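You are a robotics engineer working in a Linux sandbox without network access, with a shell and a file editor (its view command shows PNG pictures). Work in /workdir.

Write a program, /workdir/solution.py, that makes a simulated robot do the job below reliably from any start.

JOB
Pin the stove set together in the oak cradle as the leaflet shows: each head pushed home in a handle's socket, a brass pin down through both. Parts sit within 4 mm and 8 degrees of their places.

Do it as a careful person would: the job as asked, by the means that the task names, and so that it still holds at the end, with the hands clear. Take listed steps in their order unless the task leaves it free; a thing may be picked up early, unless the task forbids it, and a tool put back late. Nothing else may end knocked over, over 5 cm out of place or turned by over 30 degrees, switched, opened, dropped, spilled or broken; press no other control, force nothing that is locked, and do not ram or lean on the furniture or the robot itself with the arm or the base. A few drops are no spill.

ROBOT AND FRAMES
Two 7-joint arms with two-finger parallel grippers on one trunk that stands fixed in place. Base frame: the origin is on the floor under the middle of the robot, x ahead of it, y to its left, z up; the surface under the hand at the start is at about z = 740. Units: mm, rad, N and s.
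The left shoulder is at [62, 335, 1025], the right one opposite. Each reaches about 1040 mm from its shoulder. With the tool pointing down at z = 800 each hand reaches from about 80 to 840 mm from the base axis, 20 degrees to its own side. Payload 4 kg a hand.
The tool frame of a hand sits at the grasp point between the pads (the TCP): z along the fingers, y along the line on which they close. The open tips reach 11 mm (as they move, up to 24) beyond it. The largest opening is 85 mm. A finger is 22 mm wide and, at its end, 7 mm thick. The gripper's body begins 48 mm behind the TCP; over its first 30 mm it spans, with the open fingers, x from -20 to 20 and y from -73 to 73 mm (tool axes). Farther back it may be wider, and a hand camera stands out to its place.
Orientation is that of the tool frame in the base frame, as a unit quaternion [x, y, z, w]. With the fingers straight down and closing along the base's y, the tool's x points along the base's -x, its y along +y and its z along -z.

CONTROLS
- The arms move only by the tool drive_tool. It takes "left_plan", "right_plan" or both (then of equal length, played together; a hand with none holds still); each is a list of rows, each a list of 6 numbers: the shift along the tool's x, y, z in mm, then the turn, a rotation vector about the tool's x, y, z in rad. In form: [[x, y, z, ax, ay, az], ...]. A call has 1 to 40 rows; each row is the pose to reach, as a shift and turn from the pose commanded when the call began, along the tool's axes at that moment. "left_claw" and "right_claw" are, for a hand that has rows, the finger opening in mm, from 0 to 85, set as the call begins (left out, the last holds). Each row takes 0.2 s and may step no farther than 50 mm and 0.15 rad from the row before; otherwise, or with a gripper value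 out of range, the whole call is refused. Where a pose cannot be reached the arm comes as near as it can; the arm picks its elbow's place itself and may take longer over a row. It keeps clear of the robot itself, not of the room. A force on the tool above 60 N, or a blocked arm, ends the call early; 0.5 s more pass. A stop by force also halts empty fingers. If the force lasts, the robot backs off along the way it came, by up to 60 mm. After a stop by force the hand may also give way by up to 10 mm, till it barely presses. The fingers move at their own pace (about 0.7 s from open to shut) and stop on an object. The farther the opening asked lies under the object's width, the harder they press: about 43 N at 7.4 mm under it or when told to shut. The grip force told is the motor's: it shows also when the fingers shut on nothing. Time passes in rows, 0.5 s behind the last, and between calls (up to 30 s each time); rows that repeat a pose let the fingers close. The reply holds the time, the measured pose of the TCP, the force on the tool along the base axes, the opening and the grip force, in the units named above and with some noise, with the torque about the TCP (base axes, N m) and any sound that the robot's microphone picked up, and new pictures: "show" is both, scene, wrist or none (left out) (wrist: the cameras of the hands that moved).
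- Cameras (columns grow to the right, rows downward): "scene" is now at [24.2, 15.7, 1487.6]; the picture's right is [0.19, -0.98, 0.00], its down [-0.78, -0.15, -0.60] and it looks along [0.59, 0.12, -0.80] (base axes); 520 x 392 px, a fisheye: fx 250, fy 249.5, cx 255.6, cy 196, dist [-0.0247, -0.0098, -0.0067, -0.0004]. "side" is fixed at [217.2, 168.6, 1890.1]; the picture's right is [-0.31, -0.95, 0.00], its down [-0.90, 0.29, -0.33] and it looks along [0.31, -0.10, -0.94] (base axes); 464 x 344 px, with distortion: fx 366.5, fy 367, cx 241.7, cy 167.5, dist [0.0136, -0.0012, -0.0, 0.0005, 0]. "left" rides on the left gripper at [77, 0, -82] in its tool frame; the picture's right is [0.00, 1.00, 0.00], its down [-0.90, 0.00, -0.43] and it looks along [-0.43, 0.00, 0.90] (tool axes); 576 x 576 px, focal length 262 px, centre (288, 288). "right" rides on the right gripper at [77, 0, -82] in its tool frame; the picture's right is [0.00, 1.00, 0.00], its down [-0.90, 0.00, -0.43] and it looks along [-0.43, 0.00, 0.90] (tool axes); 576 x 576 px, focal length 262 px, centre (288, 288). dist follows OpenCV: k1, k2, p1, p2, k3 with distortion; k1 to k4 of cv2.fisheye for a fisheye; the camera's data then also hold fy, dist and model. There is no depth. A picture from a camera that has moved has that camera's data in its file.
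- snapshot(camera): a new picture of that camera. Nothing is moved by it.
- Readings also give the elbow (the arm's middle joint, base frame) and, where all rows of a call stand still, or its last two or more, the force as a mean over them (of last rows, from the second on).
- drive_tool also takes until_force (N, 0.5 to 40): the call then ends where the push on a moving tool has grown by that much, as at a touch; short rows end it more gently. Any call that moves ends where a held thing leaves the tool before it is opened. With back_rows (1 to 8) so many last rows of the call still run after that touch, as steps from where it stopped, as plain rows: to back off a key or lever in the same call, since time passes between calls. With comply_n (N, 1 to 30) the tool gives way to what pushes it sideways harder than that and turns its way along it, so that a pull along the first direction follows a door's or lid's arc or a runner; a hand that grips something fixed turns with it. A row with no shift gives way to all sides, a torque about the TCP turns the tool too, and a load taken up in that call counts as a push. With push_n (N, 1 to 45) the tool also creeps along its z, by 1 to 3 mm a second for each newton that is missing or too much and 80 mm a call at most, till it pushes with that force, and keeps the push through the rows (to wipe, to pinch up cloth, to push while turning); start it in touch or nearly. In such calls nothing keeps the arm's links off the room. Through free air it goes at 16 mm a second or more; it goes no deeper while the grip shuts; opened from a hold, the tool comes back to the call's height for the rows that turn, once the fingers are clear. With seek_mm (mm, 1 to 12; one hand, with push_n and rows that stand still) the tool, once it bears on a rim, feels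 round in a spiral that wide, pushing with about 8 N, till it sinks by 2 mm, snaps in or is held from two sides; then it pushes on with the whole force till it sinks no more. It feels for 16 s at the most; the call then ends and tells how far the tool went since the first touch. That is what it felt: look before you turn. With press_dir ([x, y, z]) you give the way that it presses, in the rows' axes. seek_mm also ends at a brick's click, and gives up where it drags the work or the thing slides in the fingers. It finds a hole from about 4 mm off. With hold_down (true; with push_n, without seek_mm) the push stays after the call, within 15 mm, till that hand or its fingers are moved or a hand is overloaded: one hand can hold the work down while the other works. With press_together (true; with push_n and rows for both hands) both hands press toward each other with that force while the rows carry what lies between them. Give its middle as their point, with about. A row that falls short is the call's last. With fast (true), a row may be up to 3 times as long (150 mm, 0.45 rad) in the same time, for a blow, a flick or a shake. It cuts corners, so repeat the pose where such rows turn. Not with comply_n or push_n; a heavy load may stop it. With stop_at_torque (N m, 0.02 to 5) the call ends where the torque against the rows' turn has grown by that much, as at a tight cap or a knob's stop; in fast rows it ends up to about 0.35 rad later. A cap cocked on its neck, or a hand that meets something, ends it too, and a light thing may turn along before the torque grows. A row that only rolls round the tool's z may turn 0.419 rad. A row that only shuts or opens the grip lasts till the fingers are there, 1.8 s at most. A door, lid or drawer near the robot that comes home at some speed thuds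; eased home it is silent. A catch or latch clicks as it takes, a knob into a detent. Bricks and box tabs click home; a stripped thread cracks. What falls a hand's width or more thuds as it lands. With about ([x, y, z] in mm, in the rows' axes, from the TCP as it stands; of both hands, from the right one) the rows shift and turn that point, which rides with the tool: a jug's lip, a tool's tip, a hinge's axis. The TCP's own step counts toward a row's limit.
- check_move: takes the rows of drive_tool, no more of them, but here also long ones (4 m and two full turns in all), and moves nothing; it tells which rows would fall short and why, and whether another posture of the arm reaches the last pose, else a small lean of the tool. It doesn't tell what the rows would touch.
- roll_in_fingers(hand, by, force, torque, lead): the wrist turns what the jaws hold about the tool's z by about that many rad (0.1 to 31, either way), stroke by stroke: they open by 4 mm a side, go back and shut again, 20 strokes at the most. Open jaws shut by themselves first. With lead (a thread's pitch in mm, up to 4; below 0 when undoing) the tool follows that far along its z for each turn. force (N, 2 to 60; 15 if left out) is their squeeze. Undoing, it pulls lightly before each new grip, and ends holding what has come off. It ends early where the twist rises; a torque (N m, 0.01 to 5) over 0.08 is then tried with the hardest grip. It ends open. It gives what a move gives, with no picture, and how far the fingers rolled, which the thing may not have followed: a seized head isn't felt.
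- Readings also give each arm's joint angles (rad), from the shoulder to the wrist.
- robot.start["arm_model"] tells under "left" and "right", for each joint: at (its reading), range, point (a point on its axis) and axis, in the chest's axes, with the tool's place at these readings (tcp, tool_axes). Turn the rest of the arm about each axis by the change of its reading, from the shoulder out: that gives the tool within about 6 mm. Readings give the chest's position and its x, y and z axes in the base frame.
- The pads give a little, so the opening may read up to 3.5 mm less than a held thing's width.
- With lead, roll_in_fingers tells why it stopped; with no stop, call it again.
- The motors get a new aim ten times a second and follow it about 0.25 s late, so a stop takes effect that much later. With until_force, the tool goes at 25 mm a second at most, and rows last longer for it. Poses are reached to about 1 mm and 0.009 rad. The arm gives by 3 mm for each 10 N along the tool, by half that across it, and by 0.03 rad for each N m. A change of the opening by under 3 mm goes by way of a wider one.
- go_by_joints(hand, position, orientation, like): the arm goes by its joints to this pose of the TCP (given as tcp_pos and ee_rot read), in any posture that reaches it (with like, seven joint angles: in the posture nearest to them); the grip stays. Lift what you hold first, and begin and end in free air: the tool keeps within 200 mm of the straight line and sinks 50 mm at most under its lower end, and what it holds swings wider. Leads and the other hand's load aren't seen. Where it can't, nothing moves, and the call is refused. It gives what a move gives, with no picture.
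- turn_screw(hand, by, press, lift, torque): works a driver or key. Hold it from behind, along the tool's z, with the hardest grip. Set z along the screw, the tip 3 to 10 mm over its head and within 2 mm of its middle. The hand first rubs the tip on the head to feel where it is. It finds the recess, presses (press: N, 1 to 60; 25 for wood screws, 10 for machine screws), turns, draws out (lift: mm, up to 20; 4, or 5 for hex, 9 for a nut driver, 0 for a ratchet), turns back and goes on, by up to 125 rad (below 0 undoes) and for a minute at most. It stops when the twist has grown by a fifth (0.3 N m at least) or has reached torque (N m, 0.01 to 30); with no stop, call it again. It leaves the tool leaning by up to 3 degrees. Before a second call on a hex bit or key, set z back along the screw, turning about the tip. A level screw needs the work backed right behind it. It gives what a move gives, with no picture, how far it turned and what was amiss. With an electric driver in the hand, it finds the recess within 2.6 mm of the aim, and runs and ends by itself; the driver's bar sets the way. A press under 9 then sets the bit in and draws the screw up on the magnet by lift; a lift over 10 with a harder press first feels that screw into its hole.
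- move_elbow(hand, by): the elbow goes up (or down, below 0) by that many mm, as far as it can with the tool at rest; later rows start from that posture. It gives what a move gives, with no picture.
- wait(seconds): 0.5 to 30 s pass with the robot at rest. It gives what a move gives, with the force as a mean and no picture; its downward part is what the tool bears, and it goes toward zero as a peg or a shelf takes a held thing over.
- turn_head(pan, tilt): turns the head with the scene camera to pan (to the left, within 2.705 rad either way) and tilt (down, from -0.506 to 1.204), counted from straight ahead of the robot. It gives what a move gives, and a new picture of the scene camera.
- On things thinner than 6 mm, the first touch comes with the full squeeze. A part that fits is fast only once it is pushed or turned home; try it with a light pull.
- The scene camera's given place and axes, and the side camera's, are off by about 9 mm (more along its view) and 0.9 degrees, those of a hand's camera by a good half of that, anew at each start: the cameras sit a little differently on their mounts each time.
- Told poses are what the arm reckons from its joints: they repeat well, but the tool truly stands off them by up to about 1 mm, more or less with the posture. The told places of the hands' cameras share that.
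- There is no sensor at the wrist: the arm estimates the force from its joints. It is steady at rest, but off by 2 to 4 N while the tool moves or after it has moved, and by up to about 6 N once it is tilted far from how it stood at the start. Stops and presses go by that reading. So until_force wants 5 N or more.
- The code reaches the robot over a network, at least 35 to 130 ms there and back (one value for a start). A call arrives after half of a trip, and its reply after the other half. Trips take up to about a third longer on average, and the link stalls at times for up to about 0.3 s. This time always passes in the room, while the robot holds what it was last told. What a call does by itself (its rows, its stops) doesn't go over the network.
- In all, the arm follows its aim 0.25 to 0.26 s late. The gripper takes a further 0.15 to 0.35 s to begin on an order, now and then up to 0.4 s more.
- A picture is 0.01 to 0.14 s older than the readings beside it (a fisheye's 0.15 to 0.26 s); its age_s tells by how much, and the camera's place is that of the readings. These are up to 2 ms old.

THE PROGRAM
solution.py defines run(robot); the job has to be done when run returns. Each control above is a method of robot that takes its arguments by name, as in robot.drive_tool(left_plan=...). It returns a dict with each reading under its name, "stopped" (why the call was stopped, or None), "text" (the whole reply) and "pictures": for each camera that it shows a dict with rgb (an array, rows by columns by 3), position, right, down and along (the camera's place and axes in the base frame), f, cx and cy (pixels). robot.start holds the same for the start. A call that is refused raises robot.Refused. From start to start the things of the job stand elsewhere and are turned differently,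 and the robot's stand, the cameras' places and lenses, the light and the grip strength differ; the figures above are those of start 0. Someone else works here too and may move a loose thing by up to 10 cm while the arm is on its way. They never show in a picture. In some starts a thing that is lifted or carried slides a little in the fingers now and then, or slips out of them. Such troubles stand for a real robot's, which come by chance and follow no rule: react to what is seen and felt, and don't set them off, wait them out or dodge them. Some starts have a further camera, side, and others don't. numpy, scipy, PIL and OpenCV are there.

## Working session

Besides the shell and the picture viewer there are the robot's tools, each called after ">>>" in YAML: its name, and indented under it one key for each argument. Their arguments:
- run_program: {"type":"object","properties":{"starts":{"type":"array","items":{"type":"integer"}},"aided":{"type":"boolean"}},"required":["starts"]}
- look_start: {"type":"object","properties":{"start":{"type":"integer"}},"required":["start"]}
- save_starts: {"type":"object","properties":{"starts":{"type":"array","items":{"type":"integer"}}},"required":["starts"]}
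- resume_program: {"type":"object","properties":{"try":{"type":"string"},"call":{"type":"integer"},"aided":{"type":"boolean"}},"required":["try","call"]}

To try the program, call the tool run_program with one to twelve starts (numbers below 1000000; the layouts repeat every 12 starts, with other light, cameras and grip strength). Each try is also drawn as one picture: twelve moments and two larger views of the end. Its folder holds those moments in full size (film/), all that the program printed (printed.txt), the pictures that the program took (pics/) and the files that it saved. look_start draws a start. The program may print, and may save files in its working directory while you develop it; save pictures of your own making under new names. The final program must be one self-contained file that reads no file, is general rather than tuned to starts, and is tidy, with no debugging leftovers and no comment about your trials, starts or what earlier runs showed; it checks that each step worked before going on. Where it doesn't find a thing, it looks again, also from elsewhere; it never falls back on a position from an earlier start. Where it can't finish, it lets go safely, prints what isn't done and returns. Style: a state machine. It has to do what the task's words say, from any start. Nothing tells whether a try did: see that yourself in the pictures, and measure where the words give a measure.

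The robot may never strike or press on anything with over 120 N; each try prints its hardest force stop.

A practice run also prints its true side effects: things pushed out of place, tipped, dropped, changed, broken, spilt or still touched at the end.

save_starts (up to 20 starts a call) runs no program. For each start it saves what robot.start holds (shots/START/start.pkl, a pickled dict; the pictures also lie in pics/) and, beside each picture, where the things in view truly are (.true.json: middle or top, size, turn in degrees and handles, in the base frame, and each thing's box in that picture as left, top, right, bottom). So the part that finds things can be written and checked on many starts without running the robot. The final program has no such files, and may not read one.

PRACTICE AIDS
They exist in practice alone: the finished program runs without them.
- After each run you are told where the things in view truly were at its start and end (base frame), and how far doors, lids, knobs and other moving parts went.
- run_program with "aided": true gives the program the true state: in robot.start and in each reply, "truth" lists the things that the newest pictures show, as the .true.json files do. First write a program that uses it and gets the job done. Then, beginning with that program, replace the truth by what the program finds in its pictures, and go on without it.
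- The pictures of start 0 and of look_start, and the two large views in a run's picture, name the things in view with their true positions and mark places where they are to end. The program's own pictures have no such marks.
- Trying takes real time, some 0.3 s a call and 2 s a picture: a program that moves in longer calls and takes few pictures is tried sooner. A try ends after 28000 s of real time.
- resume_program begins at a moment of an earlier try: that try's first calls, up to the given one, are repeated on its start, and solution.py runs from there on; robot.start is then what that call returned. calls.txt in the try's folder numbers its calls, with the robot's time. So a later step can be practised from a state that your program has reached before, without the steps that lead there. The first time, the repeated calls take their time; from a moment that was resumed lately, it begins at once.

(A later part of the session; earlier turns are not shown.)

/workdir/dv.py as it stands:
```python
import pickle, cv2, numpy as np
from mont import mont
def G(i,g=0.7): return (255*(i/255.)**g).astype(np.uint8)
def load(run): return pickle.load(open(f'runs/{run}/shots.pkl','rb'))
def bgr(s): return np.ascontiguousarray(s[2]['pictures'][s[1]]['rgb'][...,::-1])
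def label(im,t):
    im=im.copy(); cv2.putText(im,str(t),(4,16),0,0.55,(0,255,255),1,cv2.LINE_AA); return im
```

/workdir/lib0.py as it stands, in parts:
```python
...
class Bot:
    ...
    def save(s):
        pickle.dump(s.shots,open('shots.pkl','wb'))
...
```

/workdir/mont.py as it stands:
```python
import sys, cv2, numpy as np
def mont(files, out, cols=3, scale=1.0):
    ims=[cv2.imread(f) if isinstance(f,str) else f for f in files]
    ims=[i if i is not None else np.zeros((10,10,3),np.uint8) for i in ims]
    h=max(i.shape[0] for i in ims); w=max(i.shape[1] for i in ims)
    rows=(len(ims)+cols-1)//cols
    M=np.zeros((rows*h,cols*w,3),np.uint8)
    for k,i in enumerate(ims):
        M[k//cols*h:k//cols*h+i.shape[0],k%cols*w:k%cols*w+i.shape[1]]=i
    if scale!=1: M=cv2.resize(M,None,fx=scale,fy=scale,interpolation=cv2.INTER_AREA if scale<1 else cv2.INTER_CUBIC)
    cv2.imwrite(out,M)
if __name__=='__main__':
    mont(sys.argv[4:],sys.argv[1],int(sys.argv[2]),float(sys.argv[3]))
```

View /workdir/v/a.png

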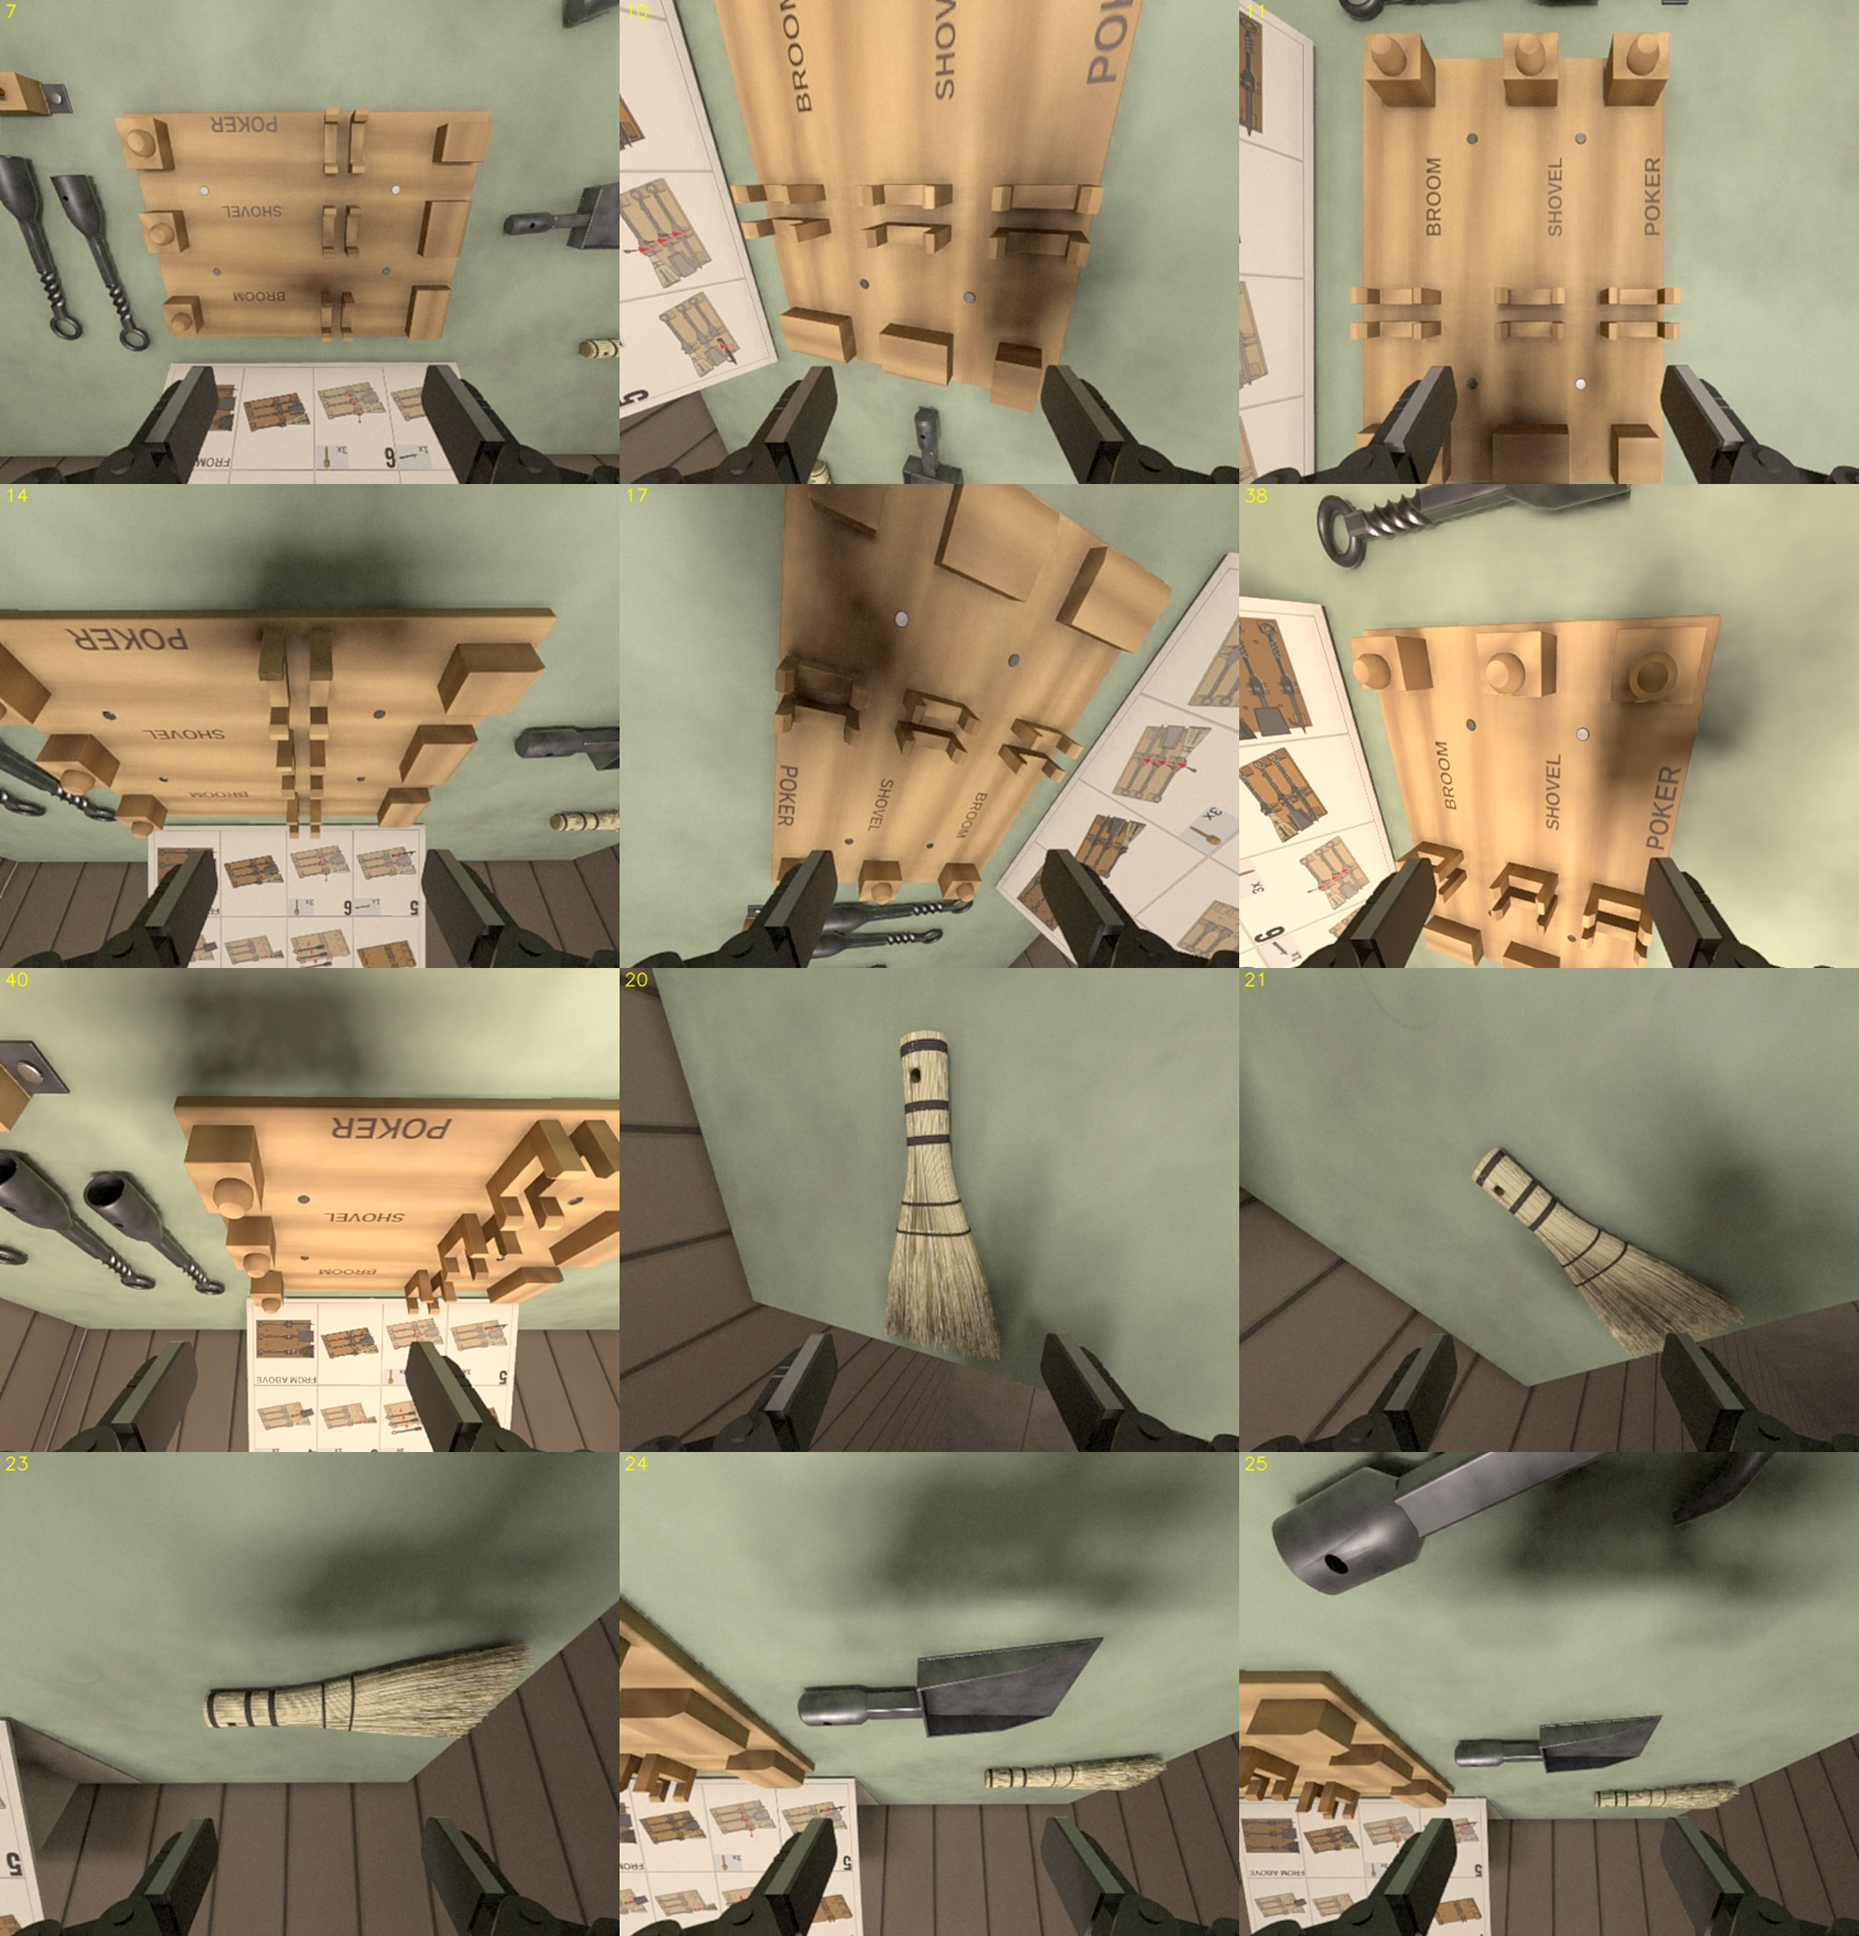

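```bash
cd /workdir; cat > geo.py <<'E'
import numpy as np, cv2
from scipy.spatial.transform import Rotation as Rot
np.set_printoptions(precision=2,suppress=True,linewidth=160)
class Cam:
    def __init__(s,pic,corr=np.zeros(6)):
        R=np.array([pic['right'],pic['down'],pic['along']],float).T
        u,_,v=np.linalg.svd(R); R=u@v
        s.c=np.array(pic['position'],float)+R@corr[:3]; s.R=R@Rot.from_rotvec(corr[3:6]).as_matrix()
        s.f=pic['f']*(1+(corr[6] if len(corr)>6 else 0)); s.pp=np.array([pic['cx'],pic['cy']])-0.5; s.rgb=pic['rgb']
    def proj(s,P):
        Q=(np.asarray(P,float)-s.c)@s.R
        return Q[...,:2]/np.maximum(Q[...,2:],1e-3)*s.f+s.pp
    def ray(s,uv):
        uv=np.asarray(uv,float); d=np.concatenate([(uv-s.pp)/s.f,np.ones(uv.shape[:-1]+(1,))],-1)
        return d@s.R.T
    def onz(s,uv,z):
        d=s.ray(uv); return s.c+d*((z-s.c[2])/d[...,2:])
def tri(cams,uvs):
    A=np.zeros((3,3));b=np.zeros(3)
    for c,uv in zip(cams,uvs):
        d=c.ray(uv);d/=np.linalg.norm(d);M=np.eye(3)-np.outer(d,d);A+=M;b+=M@c.c
    return np.linalg.solve(A,b)
E
cat > t1.py <<'E'
from dv import *; from geo import *
from scipy.optimize import least_squares
S=load('003_start0'); 
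pic=lambda s:s[2]['pictures'][s[1]]
c=Cam(pic(S[7])); P=c.onz(np.array([[207,192],[401,191],[220,275],[391,274]])/1.089,752); print(P)
obs=[]
for i in list(range(7,18))+list(range(35,42)):
    c=Cam(pic(S[i])); im=c.rgb.astype(np.float32)
    sat=(im[...,0]-im[...,2])/(im.sum(2)+1)
    for k,uv in enumerate(c.proj(P)):
        x,y=np.round(uv).astype(int); r=16
        if x<r or y<r or x>575-r or y>330: continue
        w=sat[y-r:y+r+1,x-r:x+r+1]; bg=np.median(w)
        m=cv2.GaussianBlur(w,(0,0),0.8)<bg*0.6
        n,l,st,ce=cv2.connectedComponentsWithStats(m.astype(np.uint8))
        if n!=2 or st[1,4]>200 or st[1,4]<8: continue
        obs.append((i,k,ce[1]+[x-r,y-r]))
print(len(obs))
def res(x):
    Pp=x[14:].reshape(4,3)
    return np.concatenate([Cam(pic(S[i]),x[:7] if S[i][1]=='left' else x[7:14]).proj(Pp[k])-uv for i,k,uv in obs])
r=least_squares(res,np.r_[np.zeros(14),P.ravel()],loss='soft_l1',f_scale=0.5,x_scale=np.r_[[1,1,1,.004,.004,.004,.004]*2,np.ones(12)])
np.set_printoptions(precision=4);print(r.x[:7],r.x[7:14]);print(r.x[14:].reshape(4,3)); e=res(r.x).reshape(-1,2); print(np.sqrt((e**2).mean()))
np.set_printoptions(precision=2)
for i in sorted({o[0] for o in obs}): print(i,np.array([ee for o,ee in zip(obs,e) if o[0]==i]).ravel())
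np.save('cal0.npy',r.x)
E
python3 t1.py
```

```text
[[597.7  -56.71 752.  ]
 [596.53 154.91 752.  ]
 [692.08 -55.73 752.  ]
 [690.67 155.16 752.  ]]
47
[-2.8253 -0.8373  2.6173  0.0001 -0.0048  0.0045 -0.0043] [ 2.8773 -0.994   1.0116  0.0082  0.0032  0.0019  0.0065]
[[597.2368 -60.7004 751.9319]
 [597.3581 150.0358 752.2402]
 [690.7975 -61.0319 751.3876]
 [690.6797 150.0668 752.0698]]
0.21647884257392824
7 [ 0.3  -0.1   0.11  0.02  0.14 -0.05  0.13 -0.2 ]
8 [-0.24 -0.05 -0.17  0.23 -0.15  0.02  0.02  0.02]
9 [ 0.14 -0.    0.01 -0.13  0.08 -0.18  0.44  0.11]
10 [0.14 0.03 0.35 0.04]
11 [ 0.02  0.19 -0.1   0.22]
12 [-0.64  0.08 -0.47 -0.16]
13 [-0.28  0.06 -0.   -0.33 -0.18  0.02  0.15  0.02]
14 [ 0.17 -0.14  0.07 -0.03]
15 [-0.21  0.17 -0.26 -0.36 -0.32  0.05]
16 [0.07 0.42 0.14 0.15]
17 [ 0.26 -0.    0.47 -0.05]
35 [-0.44 -0.03 -0.17 -0.33 -0.15  0.11]
36 [-0.09 -0.03  0.4  -0.33  0.07  0.01]
37 [0.09 0.34 0.19 0.17]
38 [-0.1  -0.25 -0.22 -0.25]
39 [ 0.11 -0.05  0.05 -0.01]
40 [0.21 0.04 0.27 0.56]
41 [-0.31 -0.19 -0.09  0.24]
```

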